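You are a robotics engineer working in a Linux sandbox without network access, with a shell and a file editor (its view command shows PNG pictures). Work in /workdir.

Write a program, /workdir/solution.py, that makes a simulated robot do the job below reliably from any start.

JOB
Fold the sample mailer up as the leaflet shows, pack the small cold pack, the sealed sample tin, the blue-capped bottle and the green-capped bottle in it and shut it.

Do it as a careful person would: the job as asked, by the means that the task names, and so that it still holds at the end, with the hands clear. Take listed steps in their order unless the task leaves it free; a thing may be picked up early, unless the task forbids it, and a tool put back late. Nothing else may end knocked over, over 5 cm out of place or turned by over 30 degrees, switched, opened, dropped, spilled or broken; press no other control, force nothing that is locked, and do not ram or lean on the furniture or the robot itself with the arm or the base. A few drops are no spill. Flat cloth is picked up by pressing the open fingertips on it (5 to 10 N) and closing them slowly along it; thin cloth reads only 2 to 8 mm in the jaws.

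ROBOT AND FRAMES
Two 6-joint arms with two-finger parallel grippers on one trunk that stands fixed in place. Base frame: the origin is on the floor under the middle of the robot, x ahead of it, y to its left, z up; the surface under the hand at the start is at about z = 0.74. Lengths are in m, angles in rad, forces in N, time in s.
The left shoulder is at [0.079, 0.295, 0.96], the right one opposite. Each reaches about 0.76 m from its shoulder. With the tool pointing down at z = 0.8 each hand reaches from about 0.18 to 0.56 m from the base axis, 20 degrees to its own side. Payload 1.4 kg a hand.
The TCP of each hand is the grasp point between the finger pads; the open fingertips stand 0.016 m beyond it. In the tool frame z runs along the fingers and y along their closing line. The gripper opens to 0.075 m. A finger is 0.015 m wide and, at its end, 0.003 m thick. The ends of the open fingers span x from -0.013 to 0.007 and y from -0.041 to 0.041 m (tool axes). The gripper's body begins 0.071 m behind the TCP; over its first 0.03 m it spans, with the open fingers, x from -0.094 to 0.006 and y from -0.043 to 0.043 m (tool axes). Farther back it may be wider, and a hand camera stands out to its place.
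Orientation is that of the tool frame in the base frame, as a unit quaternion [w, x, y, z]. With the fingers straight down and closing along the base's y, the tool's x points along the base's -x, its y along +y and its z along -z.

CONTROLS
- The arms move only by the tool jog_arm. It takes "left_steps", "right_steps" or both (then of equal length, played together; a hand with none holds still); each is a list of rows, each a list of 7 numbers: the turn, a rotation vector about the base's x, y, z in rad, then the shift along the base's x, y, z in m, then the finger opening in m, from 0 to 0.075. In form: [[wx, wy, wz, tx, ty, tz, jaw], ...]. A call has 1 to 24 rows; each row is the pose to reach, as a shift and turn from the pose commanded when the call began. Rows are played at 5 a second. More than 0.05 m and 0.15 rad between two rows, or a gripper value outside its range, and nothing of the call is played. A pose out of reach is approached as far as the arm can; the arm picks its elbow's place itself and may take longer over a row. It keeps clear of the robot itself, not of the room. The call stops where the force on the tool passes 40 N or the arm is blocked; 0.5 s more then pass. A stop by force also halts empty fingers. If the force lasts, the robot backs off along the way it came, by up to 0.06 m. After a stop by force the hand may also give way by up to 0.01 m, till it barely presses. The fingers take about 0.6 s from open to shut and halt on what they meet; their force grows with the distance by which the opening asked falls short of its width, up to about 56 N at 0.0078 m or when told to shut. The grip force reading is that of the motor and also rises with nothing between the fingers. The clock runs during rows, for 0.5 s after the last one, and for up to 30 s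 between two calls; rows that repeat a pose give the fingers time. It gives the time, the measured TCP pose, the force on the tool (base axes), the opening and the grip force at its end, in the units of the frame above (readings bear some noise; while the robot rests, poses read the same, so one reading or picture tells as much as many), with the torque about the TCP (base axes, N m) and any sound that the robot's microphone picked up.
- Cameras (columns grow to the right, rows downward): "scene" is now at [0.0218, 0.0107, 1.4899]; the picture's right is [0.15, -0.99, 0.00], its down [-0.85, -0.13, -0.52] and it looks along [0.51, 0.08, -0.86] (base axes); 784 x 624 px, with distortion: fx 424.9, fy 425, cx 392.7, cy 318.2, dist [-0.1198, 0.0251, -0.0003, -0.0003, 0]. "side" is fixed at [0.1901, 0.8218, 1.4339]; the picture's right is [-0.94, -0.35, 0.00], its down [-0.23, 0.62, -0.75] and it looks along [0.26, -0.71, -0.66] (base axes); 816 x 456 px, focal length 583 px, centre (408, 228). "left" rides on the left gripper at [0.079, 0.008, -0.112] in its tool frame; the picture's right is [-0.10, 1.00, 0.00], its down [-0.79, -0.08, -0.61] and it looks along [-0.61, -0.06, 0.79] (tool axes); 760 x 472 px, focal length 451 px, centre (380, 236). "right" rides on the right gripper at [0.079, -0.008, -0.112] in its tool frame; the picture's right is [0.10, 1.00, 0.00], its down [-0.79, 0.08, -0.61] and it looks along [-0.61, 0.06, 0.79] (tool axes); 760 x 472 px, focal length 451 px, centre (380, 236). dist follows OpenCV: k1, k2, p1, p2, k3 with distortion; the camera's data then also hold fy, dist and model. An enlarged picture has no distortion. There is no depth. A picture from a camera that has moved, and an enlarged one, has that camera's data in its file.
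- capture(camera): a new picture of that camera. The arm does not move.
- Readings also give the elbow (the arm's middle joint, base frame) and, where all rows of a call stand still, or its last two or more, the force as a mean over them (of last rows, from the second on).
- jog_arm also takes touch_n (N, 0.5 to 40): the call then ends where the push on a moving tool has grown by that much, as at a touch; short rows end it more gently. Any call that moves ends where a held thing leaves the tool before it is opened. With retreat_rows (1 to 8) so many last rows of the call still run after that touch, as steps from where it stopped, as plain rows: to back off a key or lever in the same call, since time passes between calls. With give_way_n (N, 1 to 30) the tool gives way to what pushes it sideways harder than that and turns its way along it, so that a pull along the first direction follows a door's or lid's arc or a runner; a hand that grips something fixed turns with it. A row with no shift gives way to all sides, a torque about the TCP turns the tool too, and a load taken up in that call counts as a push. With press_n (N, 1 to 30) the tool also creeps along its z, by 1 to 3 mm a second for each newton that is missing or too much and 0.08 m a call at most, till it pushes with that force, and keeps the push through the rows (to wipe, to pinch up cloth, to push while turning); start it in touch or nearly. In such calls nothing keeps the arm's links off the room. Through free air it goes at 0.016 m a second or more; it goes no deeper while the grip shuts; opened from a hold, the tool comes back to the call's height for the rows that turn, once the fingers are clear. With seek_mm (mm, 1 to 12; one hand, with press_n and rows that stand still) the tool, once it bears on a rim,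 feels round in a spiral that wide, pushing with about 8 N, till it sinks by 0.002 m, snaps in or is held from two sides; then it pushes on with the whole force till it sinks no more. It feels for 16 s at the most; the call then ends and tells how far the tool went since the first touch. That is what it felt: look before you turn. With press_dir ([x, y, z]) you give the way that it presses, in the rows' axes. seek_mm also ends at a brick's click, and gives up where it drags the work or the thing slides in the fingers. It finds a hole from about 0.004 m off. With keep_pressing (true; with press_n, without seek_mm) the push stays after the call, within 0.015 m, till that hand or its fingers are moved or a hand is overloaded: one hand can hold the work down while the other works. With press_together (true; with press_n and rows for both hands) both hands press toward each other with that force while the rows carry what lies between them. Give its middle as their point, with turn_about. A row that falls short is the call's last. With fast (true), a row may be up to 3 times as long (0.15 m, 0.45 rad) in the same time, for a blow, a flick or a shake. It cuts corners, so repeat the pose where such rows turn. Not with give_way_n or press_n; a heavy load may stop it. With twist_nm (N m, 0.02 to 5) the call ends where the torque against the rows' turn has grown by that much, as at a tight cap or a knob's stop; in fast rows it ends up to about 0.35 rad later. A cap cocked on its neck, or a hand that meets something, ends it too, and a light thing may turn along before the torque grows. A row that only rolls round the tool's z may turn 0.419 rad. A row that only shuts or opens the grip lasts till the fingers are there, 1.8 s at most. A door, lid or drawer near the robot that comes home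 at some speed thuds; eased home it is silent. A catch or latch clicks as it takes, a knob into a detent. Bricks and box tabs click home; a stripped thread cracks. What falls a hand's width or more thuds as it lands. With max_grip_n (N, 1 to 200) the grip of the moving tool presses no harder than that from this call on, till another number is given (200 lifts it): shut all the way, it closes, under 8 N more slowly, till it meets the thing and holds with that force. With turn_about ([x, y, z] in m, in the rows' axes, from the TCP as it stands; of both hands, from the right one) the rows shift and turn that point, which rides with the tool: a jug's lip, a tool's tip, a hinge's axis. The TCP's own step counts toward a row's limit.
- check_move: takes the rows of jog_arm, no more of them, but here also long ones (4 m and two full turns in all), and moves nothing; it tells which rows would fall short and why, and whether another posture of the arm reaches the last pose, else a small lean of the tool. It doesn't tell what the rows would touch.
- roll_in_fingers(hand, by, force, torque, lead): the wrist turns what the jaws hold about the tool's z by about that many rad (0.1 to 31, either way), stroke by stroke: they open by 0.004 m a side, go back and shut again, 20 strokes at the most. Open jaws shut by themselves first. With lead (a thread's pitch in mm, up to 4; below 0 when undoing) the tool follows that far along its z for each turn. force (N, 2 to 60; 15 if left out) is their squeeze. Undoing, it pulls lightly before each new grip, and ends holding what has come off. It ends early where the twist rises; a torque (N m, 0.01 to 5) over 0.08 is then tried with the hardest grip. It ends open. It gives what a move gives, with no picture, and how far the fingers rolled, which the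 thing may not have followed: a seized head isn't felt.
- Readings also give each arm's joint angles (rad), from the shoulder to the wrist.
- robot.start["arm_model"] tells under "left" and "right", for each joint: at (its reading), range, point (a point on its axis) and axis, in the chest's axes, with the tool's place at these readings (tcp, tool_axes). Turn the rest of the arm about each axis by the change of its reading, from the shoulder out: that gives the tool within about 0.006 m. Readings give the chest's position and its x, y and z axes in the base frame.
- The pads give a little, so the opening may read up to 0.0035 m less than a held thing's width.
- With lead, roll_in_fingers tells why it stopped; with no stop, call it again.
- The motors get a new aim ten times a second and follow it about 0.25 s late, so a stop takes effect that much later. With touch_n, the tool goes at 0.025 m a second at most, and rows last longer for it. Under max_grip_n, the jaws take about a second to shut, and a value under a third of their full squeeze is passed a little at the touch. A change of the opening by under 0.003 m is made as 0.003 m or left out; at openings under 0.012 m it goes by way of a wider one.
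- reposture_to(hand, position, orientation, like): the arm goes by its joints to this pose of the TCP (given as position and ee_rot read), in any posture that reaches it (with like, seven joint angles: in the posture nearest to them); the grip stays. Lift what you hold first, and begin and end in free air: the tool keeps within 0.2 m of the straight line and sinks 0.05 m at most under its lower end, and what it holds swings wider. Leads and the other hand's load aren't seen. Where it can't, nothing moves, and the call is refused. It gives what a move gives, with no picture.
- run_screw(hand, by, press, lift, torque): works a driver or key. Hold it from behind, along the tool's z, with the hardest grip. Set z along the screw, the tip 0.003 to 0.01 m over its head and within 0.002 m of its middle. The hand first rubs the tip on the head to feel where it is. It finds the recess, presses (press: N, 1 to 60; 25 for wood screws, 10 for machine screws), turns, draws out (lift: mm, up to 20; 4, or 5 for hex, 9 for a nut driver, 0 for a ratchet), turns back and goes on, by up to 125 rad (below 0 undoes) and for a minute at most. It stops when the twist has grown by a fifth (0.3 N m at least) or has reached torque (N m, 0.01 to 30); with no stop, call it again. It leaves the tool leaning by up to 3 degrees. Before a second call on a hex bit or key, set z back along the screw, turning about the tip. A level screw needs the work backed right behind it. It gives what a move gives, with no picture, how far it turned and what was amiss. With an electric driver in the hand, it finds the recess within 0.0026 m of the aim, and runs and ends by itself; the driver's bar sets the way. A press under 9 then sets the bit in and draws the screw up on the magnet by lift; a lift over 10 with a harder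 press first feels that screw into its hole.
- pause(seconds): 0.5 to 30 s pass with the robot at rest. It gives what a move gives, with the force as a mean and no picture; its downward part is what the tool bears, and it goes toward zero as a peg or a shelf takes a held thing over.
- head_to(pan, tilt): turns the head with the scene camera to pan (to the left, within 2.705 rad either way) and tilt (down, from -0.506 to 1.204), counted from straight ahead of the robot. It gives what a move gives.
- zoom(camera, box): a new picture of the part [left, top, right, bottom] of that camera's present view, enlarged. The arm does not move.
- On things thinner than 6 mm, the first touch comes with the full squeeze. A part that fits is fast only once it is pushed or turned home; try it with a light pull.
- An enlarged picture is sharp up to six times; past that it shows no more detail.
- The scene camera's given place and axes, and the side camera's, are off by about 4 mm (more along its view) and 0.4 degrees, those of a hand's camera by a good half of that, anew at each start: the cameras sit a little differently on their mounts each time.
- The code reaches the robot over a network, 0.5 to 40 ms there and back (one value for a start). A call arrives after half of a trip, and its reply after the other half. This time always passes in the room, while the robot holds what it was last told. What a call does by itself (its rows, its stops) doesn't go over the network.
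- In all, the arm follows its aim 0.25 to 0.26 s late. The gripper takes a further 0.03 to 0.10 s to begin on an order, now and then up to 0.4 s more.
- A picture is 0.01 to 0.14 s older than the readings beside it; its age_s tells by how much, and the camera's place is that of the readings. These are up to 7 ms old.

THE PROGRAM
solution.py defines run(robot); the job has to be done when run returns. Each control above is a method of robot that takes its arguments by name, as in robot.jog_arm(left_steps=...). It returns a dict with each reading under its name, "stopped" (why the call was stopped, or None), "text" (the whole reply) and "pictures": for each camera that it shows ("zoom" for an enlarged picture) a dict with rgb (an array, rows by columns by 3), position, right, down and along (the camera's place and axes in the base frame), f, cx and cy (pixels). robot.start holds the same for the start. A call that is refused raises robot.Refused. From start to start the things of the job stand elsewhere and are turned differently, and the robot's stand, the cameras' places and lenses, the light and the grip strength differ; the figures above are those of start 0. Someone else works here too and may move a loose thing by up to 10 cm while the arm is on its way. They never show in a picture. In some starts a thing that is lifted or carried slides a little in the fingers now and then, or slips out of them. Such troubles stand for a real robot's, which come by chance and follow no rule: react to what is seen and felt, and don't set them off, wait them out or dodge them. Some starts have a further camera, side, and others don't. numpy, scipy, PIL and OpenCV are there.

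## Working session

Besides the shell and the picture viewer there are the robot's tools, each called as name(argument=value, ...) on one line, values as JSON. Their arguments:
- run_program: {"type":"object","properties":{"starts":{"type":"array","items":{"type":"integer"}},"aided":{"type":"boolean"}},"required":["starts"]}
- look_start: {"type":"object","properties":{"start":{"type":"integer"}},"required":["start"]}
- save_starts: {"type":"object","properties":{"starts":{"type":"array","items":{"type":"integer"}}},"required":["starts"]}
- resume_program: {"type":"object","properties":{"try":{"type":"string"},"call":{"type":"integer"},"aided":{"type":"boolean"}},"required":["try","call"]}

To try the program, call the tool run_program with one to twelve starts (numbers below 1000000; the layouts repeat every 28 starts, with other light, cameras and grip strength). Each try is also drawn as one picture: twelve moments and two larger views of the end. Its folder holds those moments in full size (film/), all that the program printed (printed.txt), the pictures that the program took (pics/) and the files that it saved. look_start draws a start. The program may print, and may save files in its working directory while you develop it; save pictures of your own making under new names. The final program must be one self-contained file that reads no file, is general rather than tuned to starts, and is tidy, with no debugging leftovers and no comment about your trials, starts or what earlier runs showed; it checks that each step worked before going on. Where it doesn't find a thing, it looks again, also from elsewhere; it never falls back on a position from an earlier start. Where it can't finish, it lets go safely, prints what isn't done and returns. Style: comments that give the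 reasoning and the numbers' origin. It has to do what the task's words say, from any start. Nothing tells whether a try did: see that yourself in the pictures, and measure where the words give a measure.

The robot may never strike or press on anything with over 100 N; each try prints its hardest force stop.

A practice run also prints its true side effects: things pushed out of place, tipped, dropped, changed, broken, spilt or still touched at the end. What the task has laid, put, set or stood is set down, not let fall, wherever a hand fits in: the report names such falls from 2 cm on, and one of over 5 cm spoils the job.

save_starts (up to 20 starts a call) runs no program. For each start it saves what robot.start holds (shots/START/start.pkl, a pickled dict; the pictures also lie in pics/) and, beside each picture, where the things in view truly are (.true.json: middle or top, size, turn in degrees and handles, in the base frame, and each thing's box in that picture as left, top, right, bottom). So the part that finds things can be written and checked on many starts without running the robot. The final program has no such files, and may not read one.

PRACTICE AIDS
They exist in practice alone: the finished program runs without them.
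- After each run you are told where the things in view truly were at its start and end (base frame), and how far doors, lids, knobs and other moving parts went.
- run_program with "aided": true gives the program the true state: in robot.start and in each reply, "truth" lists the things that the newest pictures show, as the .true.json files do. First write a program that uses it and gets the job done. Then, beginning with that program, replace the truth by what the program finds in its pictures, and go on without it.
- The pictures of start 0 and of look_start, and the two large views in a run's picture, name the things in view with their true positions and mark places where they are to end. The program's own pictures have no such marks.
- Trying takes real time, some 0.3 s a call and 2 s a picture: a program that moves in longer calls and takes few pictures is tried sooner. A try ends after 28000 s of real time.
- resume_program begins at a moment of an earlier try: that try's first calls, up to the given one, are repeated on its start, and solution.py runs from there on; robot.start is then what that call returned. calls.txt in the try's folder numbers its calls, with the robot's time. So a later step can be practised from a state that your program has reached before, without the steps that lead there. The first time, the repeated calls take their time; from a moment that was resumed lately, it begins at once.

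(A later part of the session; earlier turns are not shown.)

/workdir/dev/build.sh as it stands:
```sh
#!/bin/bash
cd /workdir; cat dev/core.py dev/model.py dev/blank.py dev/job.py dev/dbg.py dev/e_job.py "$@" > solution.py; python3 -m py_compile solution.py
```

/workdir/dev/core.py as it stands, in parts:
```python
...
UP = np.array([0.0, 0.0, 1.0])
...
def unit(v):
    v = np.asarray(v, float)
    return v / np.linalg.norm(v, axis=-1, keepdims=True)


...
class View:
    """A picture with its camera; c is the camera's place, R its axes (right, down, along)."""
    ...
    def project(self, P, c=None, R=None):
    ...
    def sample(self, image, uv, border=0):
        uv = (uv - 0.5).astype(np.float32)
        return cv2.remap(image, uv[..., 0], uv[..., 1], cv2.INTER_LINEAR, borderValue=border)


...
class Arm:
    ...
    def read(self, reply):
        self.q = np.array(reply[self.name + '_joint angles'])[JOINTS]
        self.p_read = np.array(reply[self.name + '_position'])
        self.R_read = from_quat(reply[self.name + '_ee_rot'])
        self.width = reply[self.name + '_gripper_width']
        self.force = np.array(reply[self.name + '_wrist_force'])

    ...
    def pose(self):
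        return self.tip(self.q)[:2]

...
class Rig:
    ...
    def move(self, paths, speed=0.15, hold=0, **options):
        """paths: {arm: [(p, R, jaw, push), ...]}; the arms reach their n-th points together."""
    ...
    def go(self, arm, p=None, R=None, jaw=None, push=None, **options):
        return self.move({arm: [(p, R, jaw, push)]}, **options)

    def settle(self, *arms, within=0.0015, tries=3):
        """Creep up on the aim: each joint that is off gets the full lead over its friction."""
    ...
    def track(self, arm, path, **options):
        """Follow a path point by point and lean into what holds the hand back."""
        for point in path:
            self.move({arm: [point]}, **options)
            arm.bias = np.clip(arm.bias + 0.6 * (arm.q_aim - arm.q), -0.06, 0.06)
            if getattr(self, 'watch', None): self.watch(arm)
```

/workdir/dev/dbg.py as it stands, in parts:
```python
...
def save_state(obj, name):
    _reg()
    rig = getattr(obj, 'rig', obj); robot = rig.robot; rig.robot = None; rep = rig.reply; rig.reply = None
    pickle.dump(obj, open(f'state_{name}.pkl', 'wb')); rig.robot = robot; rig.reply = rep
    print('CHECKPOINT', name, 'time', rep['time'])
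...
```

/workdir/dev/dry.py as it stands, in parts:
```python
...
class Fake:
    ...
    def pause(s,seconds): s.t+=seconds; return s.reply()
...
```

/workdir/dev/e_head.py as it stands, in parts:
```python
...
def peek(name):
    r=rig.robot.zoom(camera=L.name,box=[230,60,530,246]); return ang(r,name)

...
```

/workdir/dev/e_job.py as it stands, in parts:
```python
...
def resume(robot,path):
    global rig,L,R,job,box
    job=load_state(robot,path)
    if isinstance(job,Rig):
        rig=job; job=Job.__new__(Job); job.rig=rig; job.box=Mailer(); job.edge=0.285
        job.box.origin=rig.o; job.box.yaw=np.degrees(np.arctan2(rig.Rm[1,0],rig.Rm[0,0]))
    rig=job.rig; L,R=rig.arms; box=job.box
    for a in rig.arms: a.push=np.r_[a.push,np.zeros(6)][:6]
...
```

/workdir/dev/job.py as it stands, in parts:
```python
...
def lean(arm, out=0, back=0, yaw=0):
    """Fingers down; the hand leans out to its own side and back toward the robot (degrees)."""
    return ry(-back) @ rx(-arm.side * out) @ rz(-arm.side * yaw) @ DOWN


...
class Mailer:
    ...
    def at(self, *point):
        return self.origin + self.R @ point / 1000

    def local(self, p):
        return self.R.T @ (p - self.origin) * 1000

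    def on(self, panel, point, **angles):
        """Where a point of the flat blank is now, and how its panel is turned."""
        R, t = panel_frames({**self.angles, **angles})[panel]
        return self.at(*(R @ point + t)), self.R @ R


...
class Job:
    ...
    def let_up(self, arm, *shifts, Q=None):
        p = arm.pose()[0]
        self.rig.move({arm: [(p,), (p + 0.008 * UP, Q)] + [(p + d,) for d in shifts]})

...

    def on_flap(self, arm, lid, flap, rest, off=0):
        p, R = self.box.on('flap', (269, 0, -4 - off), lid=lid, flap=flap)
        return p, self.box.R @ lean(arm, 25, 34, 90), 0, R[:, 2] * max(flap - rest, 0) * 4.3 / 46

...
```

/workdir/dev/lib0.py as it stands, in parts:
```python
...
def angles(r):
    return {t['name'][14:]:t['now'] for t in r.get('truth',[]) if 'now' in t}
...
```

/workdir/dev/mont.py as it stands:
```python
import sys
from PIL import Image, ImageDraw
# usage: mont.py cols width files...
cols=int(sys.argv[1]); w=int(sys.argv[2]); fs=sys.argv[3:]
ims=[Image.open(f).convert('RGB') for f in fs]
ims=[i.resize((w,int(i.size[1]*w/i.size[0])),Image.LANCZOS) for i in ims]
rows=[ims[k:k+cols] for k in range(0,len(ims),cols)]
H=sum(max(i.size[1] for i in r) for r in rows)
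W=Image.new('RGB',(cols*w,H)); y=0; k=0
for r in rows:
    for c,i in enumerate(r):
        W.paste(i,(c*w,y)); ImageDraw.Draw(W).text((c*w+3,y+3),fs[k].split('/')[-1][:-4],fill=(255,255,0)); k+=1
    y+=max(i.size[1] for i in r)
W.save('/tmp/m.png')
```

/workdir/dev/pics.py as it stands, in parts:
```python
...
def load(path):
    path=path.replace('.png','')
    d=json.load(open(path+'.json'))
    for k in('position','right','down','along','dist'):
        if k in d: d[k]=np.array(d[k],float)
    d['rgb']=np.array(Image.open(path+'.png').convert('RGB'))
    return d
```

```bash
cd /workdir; grep -n " 900.6" runs/064_start0/calls.txt | tail -1; python3 - <<'EOF'
s=open('dev/job.py').read()
a=s.index("    def on_flap(self")
s=s[:a]+'''    def on_flap(self, arm, lid, flap, back, force=0, off=0):
        """A point of a path: one fingertip on the flap, the other on the lid or, while it is steep, behind it."""
        box = self.box
        p, R = box.on('flap', (264, 0, -off), lid=lid, flap=flap)
        Q = box.R @ lean(arm, 20, back, 90)
        across = Q[:, 1] * np.sign(Q[:, 1] @ box.R[:, 0])
        hinge, S = box.on('lid', (118.6, 0, 0), lid=lid)
        jaw = np.interp(lid, [20, 32], [0.075, min((hinge - p) @ S[:, 2] / (across @ S[:, 2]), 0.075)])
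        return p + jaw / 2 * across, Q, jaw, force * unit(box.R[:, 0] - UP)

    def tuck(self, arm, other):
        rig, box = self.rig, self.box
        lid, rest = box.angles['lid'], box.angles['flap']
        p, Q = self.on_flap(arm, lid, rest, 36, off=14)[:2]
        rig.move({arm: [(box.at(0, 170 * arm.side, 220), Q, 0.075), (p + box.R @ [0, 0.13 * arm.side, 0.015],), (p + 0.015 * UP,), (p,)]})
        for part in ([(0, 76, 32, 1), (15, 86, 26, 2)], [(24, 94, 22, 2.5), (32, 100, 20, 3)]):
            rig.track(arm, [self.on_flap(arm, *k) for k in part], speed=0.06)
            print('  tuck', box.local(arm.pose()[0]), box.local(arm.aim[0]), arm.width)
            self.peek(box.at(0, 0, 90), half=200)
        s = other.side
        rig.move({other: [(box.at(85, 150 * s, 130), box.R @ lean(other, 45, 0, 90), 0), (box.at(80, -25 * s, 46),), (box.at(68, -25 * s, 46),)]})
        rig.settle(other, within=0.002)
        for k in ((40, 108, 25, 3.5), (46, 113, 29, 4), (50, 114, 32, 4), (56, 114, 36, 4), (62, 112, 40, 4)):
            rig.track(arm, [self.on_flap(arm, *k)], speed=0.05)
            print('  tuck', box.local(arm.pose()[0]), box.local(arm.aim[0]), arm.width)
            self.peek(box.at(0, 0, 70), half=170)
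        arm.bias[:] = 0
        path = []
        for lid, back in ((62, 36), (70, 30), (80, 20), (89, 12)):
            Q = box.R @ lean(arm, 20, back, 90)
            across = Q[:, 1] * np.sign(Q[:, 1] @ box.R[:, 0])
            path.append((box.on('lid', (200, 0, -2), lid=lid)[0] - 0.0375 * across, Q, 0.075, -2.5 * UP))
        rig.move({arm: path[:1], other: [(box.at(85, -25 * s, 55),)]}, speed=0.05)
        self.peek(box.at(0, 0, 70), half=170)
        rig.move({arm: path[1:], other: [(box.at(90, 150 * s, 130),)]}, speed=0.05)
        self.peek(box.at(0, 0, 70), half=170)
        rig.go(arm, push=-8 * UP, hold=2)
        print('  lid', box.local(arm.pose()[0]), arm.force)
        self.peek(box.at(0, 0, 50), half=170)
        rig.pause(25)
        self.let_up(arm, 0.06 * UP)
        self.peek(box.at(0, 0, 50), half=170, update=True)
'''
open('dev/job.py','w').write(s)
EOF
cat > dev/x.py <<'EOF'
@guard
def run(robot):
    resume(robot,'/workdir/runs/064_start0/state_wings.pkl')
    job.tuck(R,L)
    rig.go(R,box.at(0,-220,140))
    rig.pause(20)
    job.peek(box.at(0,0,50),half=110,cam='scene')
    job.peek(box.at(0,0,50),half=130)
    save_state(job,'shut')
EOF
dev/build.sh dev/x.py && python3 dev/dry.py | grep "miss [lr]\|Error\|dry\|DRY\|FAIL\|tuck"
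```

```text
550:550 900.6 s zoom
  tuck [ 15.6603  -4.2259 166.2856] [ 17.3849  -0.     175.8276] 0.075
  tuck [-10.6992   0.5846 132.9674] [-14.6773  -0.     134.178 ] 0.043245981853197245
  DRY call 6: gap (21, 'forearm', 'finger') beam 196 miss 0.000 [1024, 943]
  DRY call 7: gap (19, 'forearm', 'finger') beam 193 miss 0.000 [944, 316]
  DRY call 8: gap (21, 'forearm', 'finger') beam 198 miss 0.000 [944, 316]
  DRY call 9: gap (19, 'forearm', 'finger') beam 193 miss 0.000 [944, 316]
  DRY call 10: gap (21, 'forearm', 'finger') beam 186 miss 0.000 [946, 321]
  tuck [-13.8867  -1.2555 130.8976] [-18.7146  -0.     119.5139] 0.04260738031352056
  tuck [-18.5213  -1.6397 113.1318] [-20.6002  -0.     109.4275] 0.04187637117448014
  tuck [-22.588   -0.9543 104.5875] [-22.5785  -0.     103.6638] 0.04184525798753525
  tuck [-28.8529  -3.8979  82.1655] [-25.4368  -0.      95.1452] 0.04238035374885718
  tuck [-30.9255  -2.1104  80.0079] [-28.5404  -0.      86.7662] 0.04353746509543285
dry time 75 calls 19
```

```bash
cd /workdir && sed -i 's/Q = box.R @ lean(arm, 20, back, 90)/Q = box.R @ lean(arm, 28, back, 90)/; s/box.R @ lean(other, 45, 0, 90), 0), (box.at(80, -25 \* s, 46),), (box.at(68, -25 \* s, 46),)/box.R @ lean(other, 54, 0, 90), 0), (box.at(80, -15 * s, 48),), (box.at(68, -15 * s, 48),)/; s/box.at(85, -25 \* s, 55)/box.at(85, -15 * s, 55)/' dev/job.py && dev/build.sh dev/x.py && python3 dev/dry.py | grep "miss [lr]\|Error\|dry\|DRY\|FAIL"
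```

```text
dry time 75 calls 19
```

resume_program(try="runs/064_start0", call=550, aided=true)

```text
start 0: the program ran to its end; ended at 979 s after 34 calls; force stops 0; side effects: none; picture: runs/065_start0/film.png
truly, at the start (base frame, m): sample mailer middle [0.434, 0.024, 0.741], turned -102.0 degrees; small cold pack middle [0.553, -0.292, 0.749], turned -42.0 degrees; sample mailer inside top [0.438, 0.023, 0.743], turned -102.0 degrees; sealed sample tin middle [0.346, -0.294, 0.751], turned 144.0 degrees; blue-capped bottle middle [0.389, 0.423, 0.753], turned -12.0 degrees; green-capped bottle middle [0.626, 0.329, 0.753], turned -111.0 degrees; sample mailer right front ear middle [0.324, -0.079, 0.741], turned to -0.0 degrees (shut 90.0, open 0.0); sample mailer left front ear middle [0.377, 0.163, 0.741], turned to -0.0 degrees (shut 90.0, open 0.0); sample mailer right outer wall middle [0.405, -0.109, 0.741], turned to -0.0 degrees (shut 90.0, open 0.0); sample mailer right wall top middle [0.397, -0.144, 0.741], turned to 0.0 degrees (shut 90.0, open 0.0); sample mailer right inner wall middle [0.39, -0.179, 0.741], turned to 0.0 degrees (shut 90.0, open 0.0); sample mailer front wall middle [0.35, 0.042, 0.741], turned to 0.0 degrees (shut 90.0, open 0.0); sample mailer left wall top middle [0.47, 0.192, 0.741], turned to 0.0 degrees (shut 90.0, open 0.0); sample mailer left outer wall middle [0.463, 0.157, 0.741], turned to -0.0 degrees (shut 90.0, open 0.0); sample mailer left inner wall middle [0.478, 0.226, 0.741], turned to 0.0 degrees (shut 90.0, open 0.0); sample mailer right back ear middle [0.49, -0.115, 0.741], turned to 0.0 degrees (shut 90.0, open 0.0)
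truly, at the end (base frame, m): sample mailer middle [0.43, -0.006, 0.741], turned -93.0 degrees; small cold pack middle [0.436, -0.033, 0.752], turned -5.0 degrees; sealed sample tin middle [0.444, 0.017, 0.754], turned 135.0 degrees; blue-capped bottle middle [0.429, -0.071, 0.756], turned -3.0 degrees; sample mailer left wall top middle [0.435, 0.094, 0.807], turned to 86.8 degrees (shut 90.0, open 0.0); sample mailer left outer wall middle [0.435, 0.097, 0.774], turned to 89.6 degrees (shut 90.0, open 0.0); sample mailer left lid wing middle [0.436, 0.086, 0.78], turned to 89.1 degrees (shut 90.0, open 0.0); sample mailer left inner wall middle [0.435, 0.09, 0.775], turned to 92.5 degrees (shut 90.0, open 0.0); sample mailer right wall top middle [0.425, -0.106, 0.807], turned to 85.4 degrees (shut 90.0, open 0.0); sample mailer right outer wall middle [0.425, -0.109, 0.774], turned to 89.6 degrees (shut 90.0, open 0.0); sample mailer right inner wall middle [0.425, -0.102, 0.775], turned to 93.9 degrees (shut 90.0, open 0.0); sample mailer right front ear middle [0.395, -0.104, 0.773], turned to 89.5 degrees (shut 90.0, open 0.0); sample mailer right lid wing middle [0.427, -0.096, 0.78], turned to 94.6 degrees (shut 90.0, open 0.0); sample mailer right back ear middle [0.455, -0.107, 0.772], turned to 89.5 degrees (shut 90.0, open 0.0); sample mailer back wall middle [0.484, -0.009, 0.774], turned to 91.0 degrees (shut 90.0, open 0.0); sample mailer lid middle [0.431, -0.006, 0.804], turned to 91.5 degrees (shut 90.0, open 0.0)
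truly, parts that move: sample mailer right front ear turns from 90 (shut) to 0 (open) degrees: -0 at the start, -0 to 89.5 on the way, 89.5 at the end; sample mailer left front ear turns from 90 (shut) to 0 (open) degrees: -0 at the start, -0 to 89.5 on the way, 89.5 at the end; sample mailer right outer wall turns from 90 (shut) to 0 (open) degrees: -0 at the start, -0 to 89.6 on the way, 89.6 at the end; sample mailer right wall top turns from 90 (shut) to 0 (open) degrees: 0 at the start, 0 to 85.4 on the way, 85.4 at the end; sample mailer right inner wall turns from 90 (shut) to 0 (open) degrees: 0 at the start, 0 to 94 on the way, 93.9 at the end; sample mailer front wall turns from 90 (shut) to 0 (open) degrees: 0 at the start, 0 to 90.5 on the way, 89.3 at the end; sample mailer left wall top turns from 90 (shut) to 0 (open) degrees: 0 at the start, 0 to 86.9 on the way, 86.8 at the end; sample mailer left outer wall turns from 90 (shut) to 0 (open) degrees: -0 at the start, -0 to 89.6 on the way, 89.6 at the end
  tuck [ 20.4058  -1.55   178.9486] [ 17.3849  -0.     175.8276] 0.0748
   truth  [0.434, -0.006, 0.741] y-1.0 t0 BW=91 FW=89 LIW=92 LLW=88 LOW=90 LWT=87 lid=15 RLW=95 RWT=85 TF=90
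  tuck [-14.3169  -0.9501 132.7187] [-14.6773  -0.     134.178 ] 0.0432
   truth  [0.434, -0.006, 0.741] y-1.0 t0 BW=91 FW=89 LLW=88 LWT=87 lid=32 RFE=90 RIW=94 RLW=95 RWT=85 TF=106
  tuck [-20.1762  -1.6402 121.9978] [-18.7146  -0.     119.5139] 0.0432
   truth  [0.434, -0.006, 0.741] y-1.0 t0 BW=91 FW=89 LBE=90 LIW=92 LLW=88 lid=40 RBE=90 RLW=95 RWT=85 TF=108
  tuck [-20.2726  -1.2022 112.1058] [-20.6002  -0.     109.4275] 0.0408
   truth  [0.436, -0.005, 0.741] y-1.0 t0 BW=91 FW=89 LBE=90 LIW=92 LLW=88 lid=47 RBE=90 RLW=95 RWT=85 TF=112
  tuck [-23.4266   0.0423 106.0945] [-22.5785  -0.     103.6638] 0.041
   truth  [0.436, -0.005, 0.741] y-1.0 t0 BW=91 FW=89 LBE=90 LIW=92 LLW=88 lid=51 RBE=90 RLW=95 RWT=85 TF=113
  tuck [-27.791   -1.535   88.6735] [-25.4368  -0.      95.1452] 0.041
   truth  [0.436, -0.005, 0.741] y-1.0 t0 BW=91 FW=89 LBE=90 LLW=89 lid=64 RBE=90 RFE=90 RLW=95 RWT=85 TF=110
  tuck [-31.5503  -1.5148  79.2361] [-28.5404  -0.      86.7662] 0.0421
   truth  [0.436, -0.005, 0.741] y-1.0 t0 BW=91 FW=90 LBE=90 lid=71 RBE=90 RFE=90 RIW=94 RLW=95 RWT=85 TF=106
   truth  [0.43, -0.006, 0.741] y-3.0 t0 BW=91 FW=89 LBE=90 lid=70 RFE=90 RIW=94 RLW=95 ROW=90 RWT=85 TF=104
   truth  [0.43, -0.006, 0.741] y-3.0 t0 BW=91 FW=89 LWT=87 lid=90 RFE=90 RIW=94 RLW=95 ROW=90 RWT=85 TF=89
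  lid [-62.9659  -8.0153  57.2135] [-0.5 -0.6  6. ]
   truth  [0.43, -0.006, 0.741] y-3.0 t0 BW=91 FW=89 LWT=87 lid=91 RFE=90 RIW=94 RLW=95 ROW=90 RWT=85 TF=88
   truth  [0.43, -0.006, 0.741] y-3.0 t0 FW=89 LBE=90 LWT=87 lid=92 RFE=90 RIW=94 RLW=95 ROW=90 RWT=85 TF=88
   truth  [0.43, -0.006, 0.741] y-3.0 t0 LBE=90 LFE=90 LIW=92 LLW=89 LOW=90 LWT=87 RFE=90 RIW=94 ROW=90 RWT=85
   truth  [0.43, -0.006, 0.741] y-3.0 t0 LBE=90 LIW=92 LLW=89 LOW=90 LWT=87 RFE=90 RIW=94 RLW=95 ROW=90 RWT=85
CHECKPOINT shut time 978.9
```

```bash
cd /workdir; cp dev/job.py dev/job_065.py; python3 dev/mont.py 4 460 $(ls runs/065_start0/pics/*zoom.png | tail -16 | sed -n '3p;4p;6p;8p;10p;11p;15p;16p')
```

```text
(no output)
```

View /tmp/m.png

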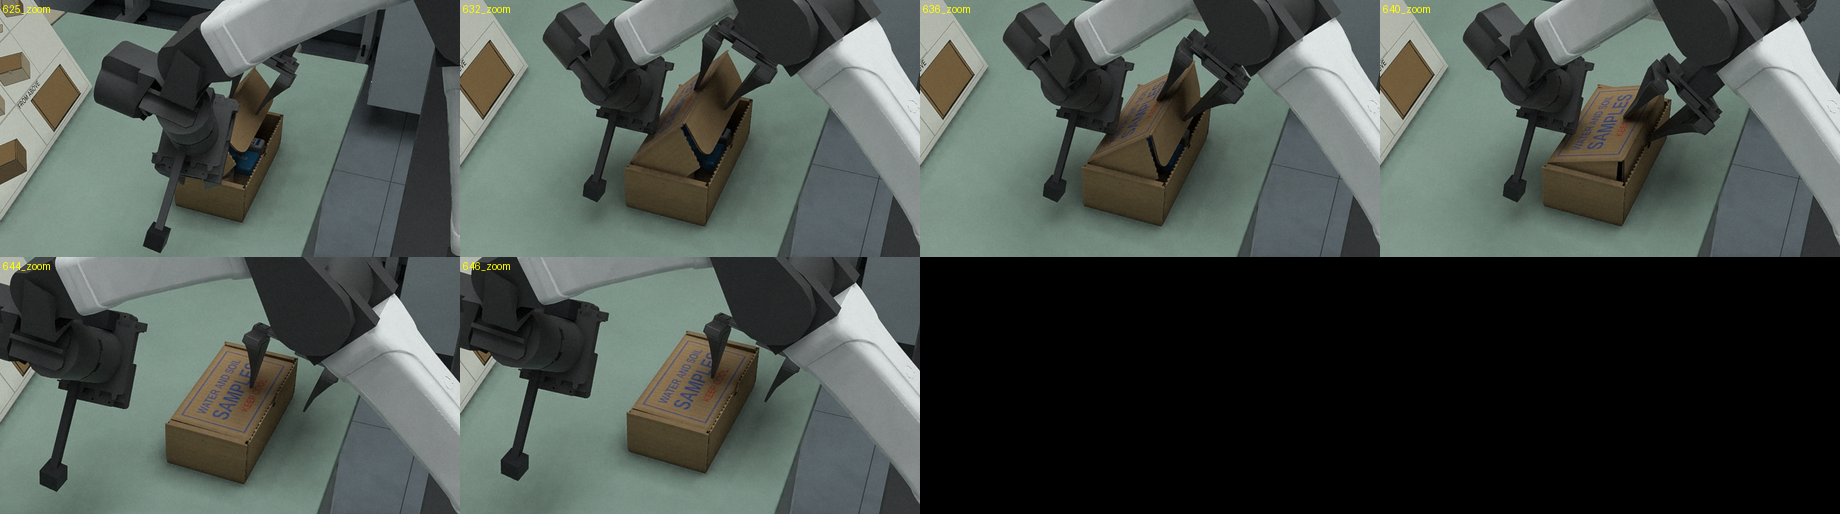

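```bash
cd /workdir && cat > /tmp/c.py <<'EOF'
import json,glob,pickle
for f in ('core','model'): exec(open(f'/workdir/dev/{f}.py').read())
np.set_printoptions(precision=3,suppress=True,linewidth=200)
for k in range(14):
    s=pickle.load(open(f'/workdir/shots/{k}/start.pkl','rb')); v=View(s['pictures']['scene'])
    T={t['name']:t for f in glob.glob(f'/workdir/shots/{k}/pics/*.true.json') for t in json.load(open(f))['things']}
    m=T['sample mailer']; f=cv2.GaussianBlur(v.rgb.astype(np.float32),(0,0),0.8); S=f.sum(2)+10
    u=(f[...,0]-f[...,1])/S; w=(f[...,0]+f[...,1]-2*f[...,2])/S
    g=np.stack(np.meshgrid(np.linspace(0.4,0.62,60),np.linspace(-0.35,0.35,120),[0.74]),-1)[:,:,0]
    uv=v.project(g); U,W,B=v.sample(u,uv),v.sample(w,uv),v.sample(S,uv)/3
    t=U<np.percentile(U,15); c=U>np.percentile(U,92)
    wh=(S>np.percentile(S,97))
    print(k,'table',np.array([np.median(U[t]),np.median(W[t]),np.median(B[t])]),'card',np.array([np.median(U[c]),np.median(W[c]),np.median(B[c])]),'white',np.array([np.median(u[wh]),np.median(w[wh])]),np.array(s['left_position']),np.array(s['right_position']),s['head pan, tilt'],v.c,v.f[0].round(),v.rgb.shape[:2],m['centre'][2])
print(s.keys()); print(np.array(s['right_joint angles']),np.array(s['chest position']))
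EOF
python3 /tmp/c.py
```

```text
0 table [ -0.05    0.018 133.699] card [  0.063   0.247 111.926] white [-0.002  0.012] [0.328 0.215 0.952] [ 0.324 -0.09   0.953] [0.155, 1.028] [0.022 0.011 1.49 ] 425.0 (624, 784) 0.741
1 table [ -0.033  -0.002 153.974] card [  0.067   0.222 123.405] white [0.014 0.029] [0.26  0.092 1.007] [ 0.307 -0.133  0.954] [0.009, 1.009] [0.024 0.001 1.491] 420.0 (624, 784) 0.741
2 table [ -0.035   0.016 138.321] card [  0.078   0.249 114.105] white [0.008 0.008] [0.367 0.464 0.952] [ 0.303 -0.252  1.008] [-0.098, 1.136] [ 0.015 -0.006  1.483] 359.0 (624, 784) 0.741
3 table [ -0.036   0.025 143.43 ] card [  0.071   0.254 117.116] white [0.001 0.013] [0.319 0.233 1.018] [ 0.286 -0.423  0.986] [0.101, 0.881] [0.031 0.008 1.501] 442.0 (624, 784) 0.741
4 table [ -0.047  -0.021 147.365] card [  0.057   0.21  114.634] white [-0.004 -0.025] [0.298 0.15  0.983] [ 0.324 -0.08   0.952] [0.012, 1.028] [0.023 0.001 1.49 ] 370.0 (624, 784) 0.741
5 table [ -0.053  -0.009 148.46 ] card [  0.055   0.224 115.696] white [-0.008 -0.013] [0.327 0.072 0.955] [ 0.311 -0.238  0.953] [-0.161, 1.026] [ 0.022 -0.011  1.49 ] 439.0 (624, 784) 0.741
6 table [ -0.045   0.034 165.689] card [  0.057   0.258 123.548] white [-0.01  -0.014] [0.317 0.095 0.955] [ 0.334 -0.212  0.952] [-0.222, 1.107] [ 0.016 -0.014  1.485] 397.0 (624, 784) 0.741
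7 table [ -0.054  -0.01  176.444] card [  0.052   0.218 144.711] white [-0.002 -0.001] [0.32  0.093 0.953] [ 0.321 -0.53   0.954] [0.056, 1.059] [0.02  0.004 1.488] 430.0 (624, 784) 0.741
8 table [ -0.051  -0.021 137.472] card [  0.06    0.208 115.406] white [-0.006 -0.023] [0.334 0.211 0.953] [ 0.365 -0.467  0.953] [0.218, 1.033] [0.021 0.015 1.49 ] 452.0 (624, 784) 0.741
9 table [ -0.015   0.055 145.281] card [  0.096   0.277 108.58 ] white [0.029 0.061] [0.358 0.172 0.953] [ 0.322 -0.093  0.975] [0.049, 1.031] [0.022 0.003 1.49 ] 471.0 (624, 784) 0.741
10 table [ -0.039   0.046 150.182] card [  0.067   0.275 122.446] white [0.004 0.021] [0.329 0.217 1.   ] [ 0.279 -0.44   0.95 ] [0.26, 0.956] [0.025 0.019 1.495] 420.0 (624, 784) 0.741
11 table [ -0.049   0.004 120.151] card [  0.066   0.243 100.406] white [-0.002  0.004] [0.353 0.174 0.952] [ 0.339 -0.509  0.952] [-0.086, 0.831] [ 0.034 -0.007  1.505] 401.0 (624, 784) 0.741
12 table [ -0.037   0.054 112.934] card [ 0.079  0.28  98.703] white [0.005 0.036] [0.364 0.168 0.953] [ 0.373 -0.2    0.952] [-0.122, 1.103] [ 0.017 -0.008  1.485] 392.0 (624, 784) 0.742
13 table [ -0.038   0.066 122.574] card [  0.079   0.287 104.25 ] white [0.006 0.04 ] [0.267 0.066 1.009] [ 0.339 -0.203  0.987] [-0.014, 1.161] [ 0.013 -0.001  1.481] 434.0 (624, 784) 0.741
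dict_keys(['stopped', 'text', 'time', 'left_position', 'left_ee_rot', 'left_wrist_force', 'left_torque', 'left_gripper_width', 'left_gripper_force', 'left_joint angles', 'left_elbow', 'right_position', 'right_ee_rot', 'right_wrist_force', 'right_torque', 'right_gripper_width', 'right_gripper_force', 'right_joint angles', 'right_elbow', 'chest position', 'chest axes', 'head pan, tilt', 'pictures', 'arm_model'])
[0.286 0.237 0.    1.529 1.363 1.56  0.286] [ 0.   -0.    0.96]
```

```bash
cd /workdir; ls; ls dev; wc -l dev/*.py
```

```text
__pycache__
dev
pics
runs
shots
solution.py
start0
blank.py
build.sh
core.py
dbg.py
dry.py
e_cal.py
e_head.py
e_job.py
geo.py
job.py
job_065.py
lib0.py
model.py
mont.py
off.py
pics.py
pnp.py
x.py
    86 dev/blank.py
   323 dev/core.py
    25 dev/dbg.py
    48 dev/dry.py
    15 dev/e_cal.py
    52 dev/e_head.py
    31 dev/e_job.py
    72 dev/geo.py
   518 dev/job.py
   518 dev/job_065.py
    74 dev/lib0.py
    37 dev/model.py
    14 dev/mont.py
    18 dev/off.py
     9 dev/pics.py
    48 dev/pnp.py
     9 dev/x.py
  1897 total
```

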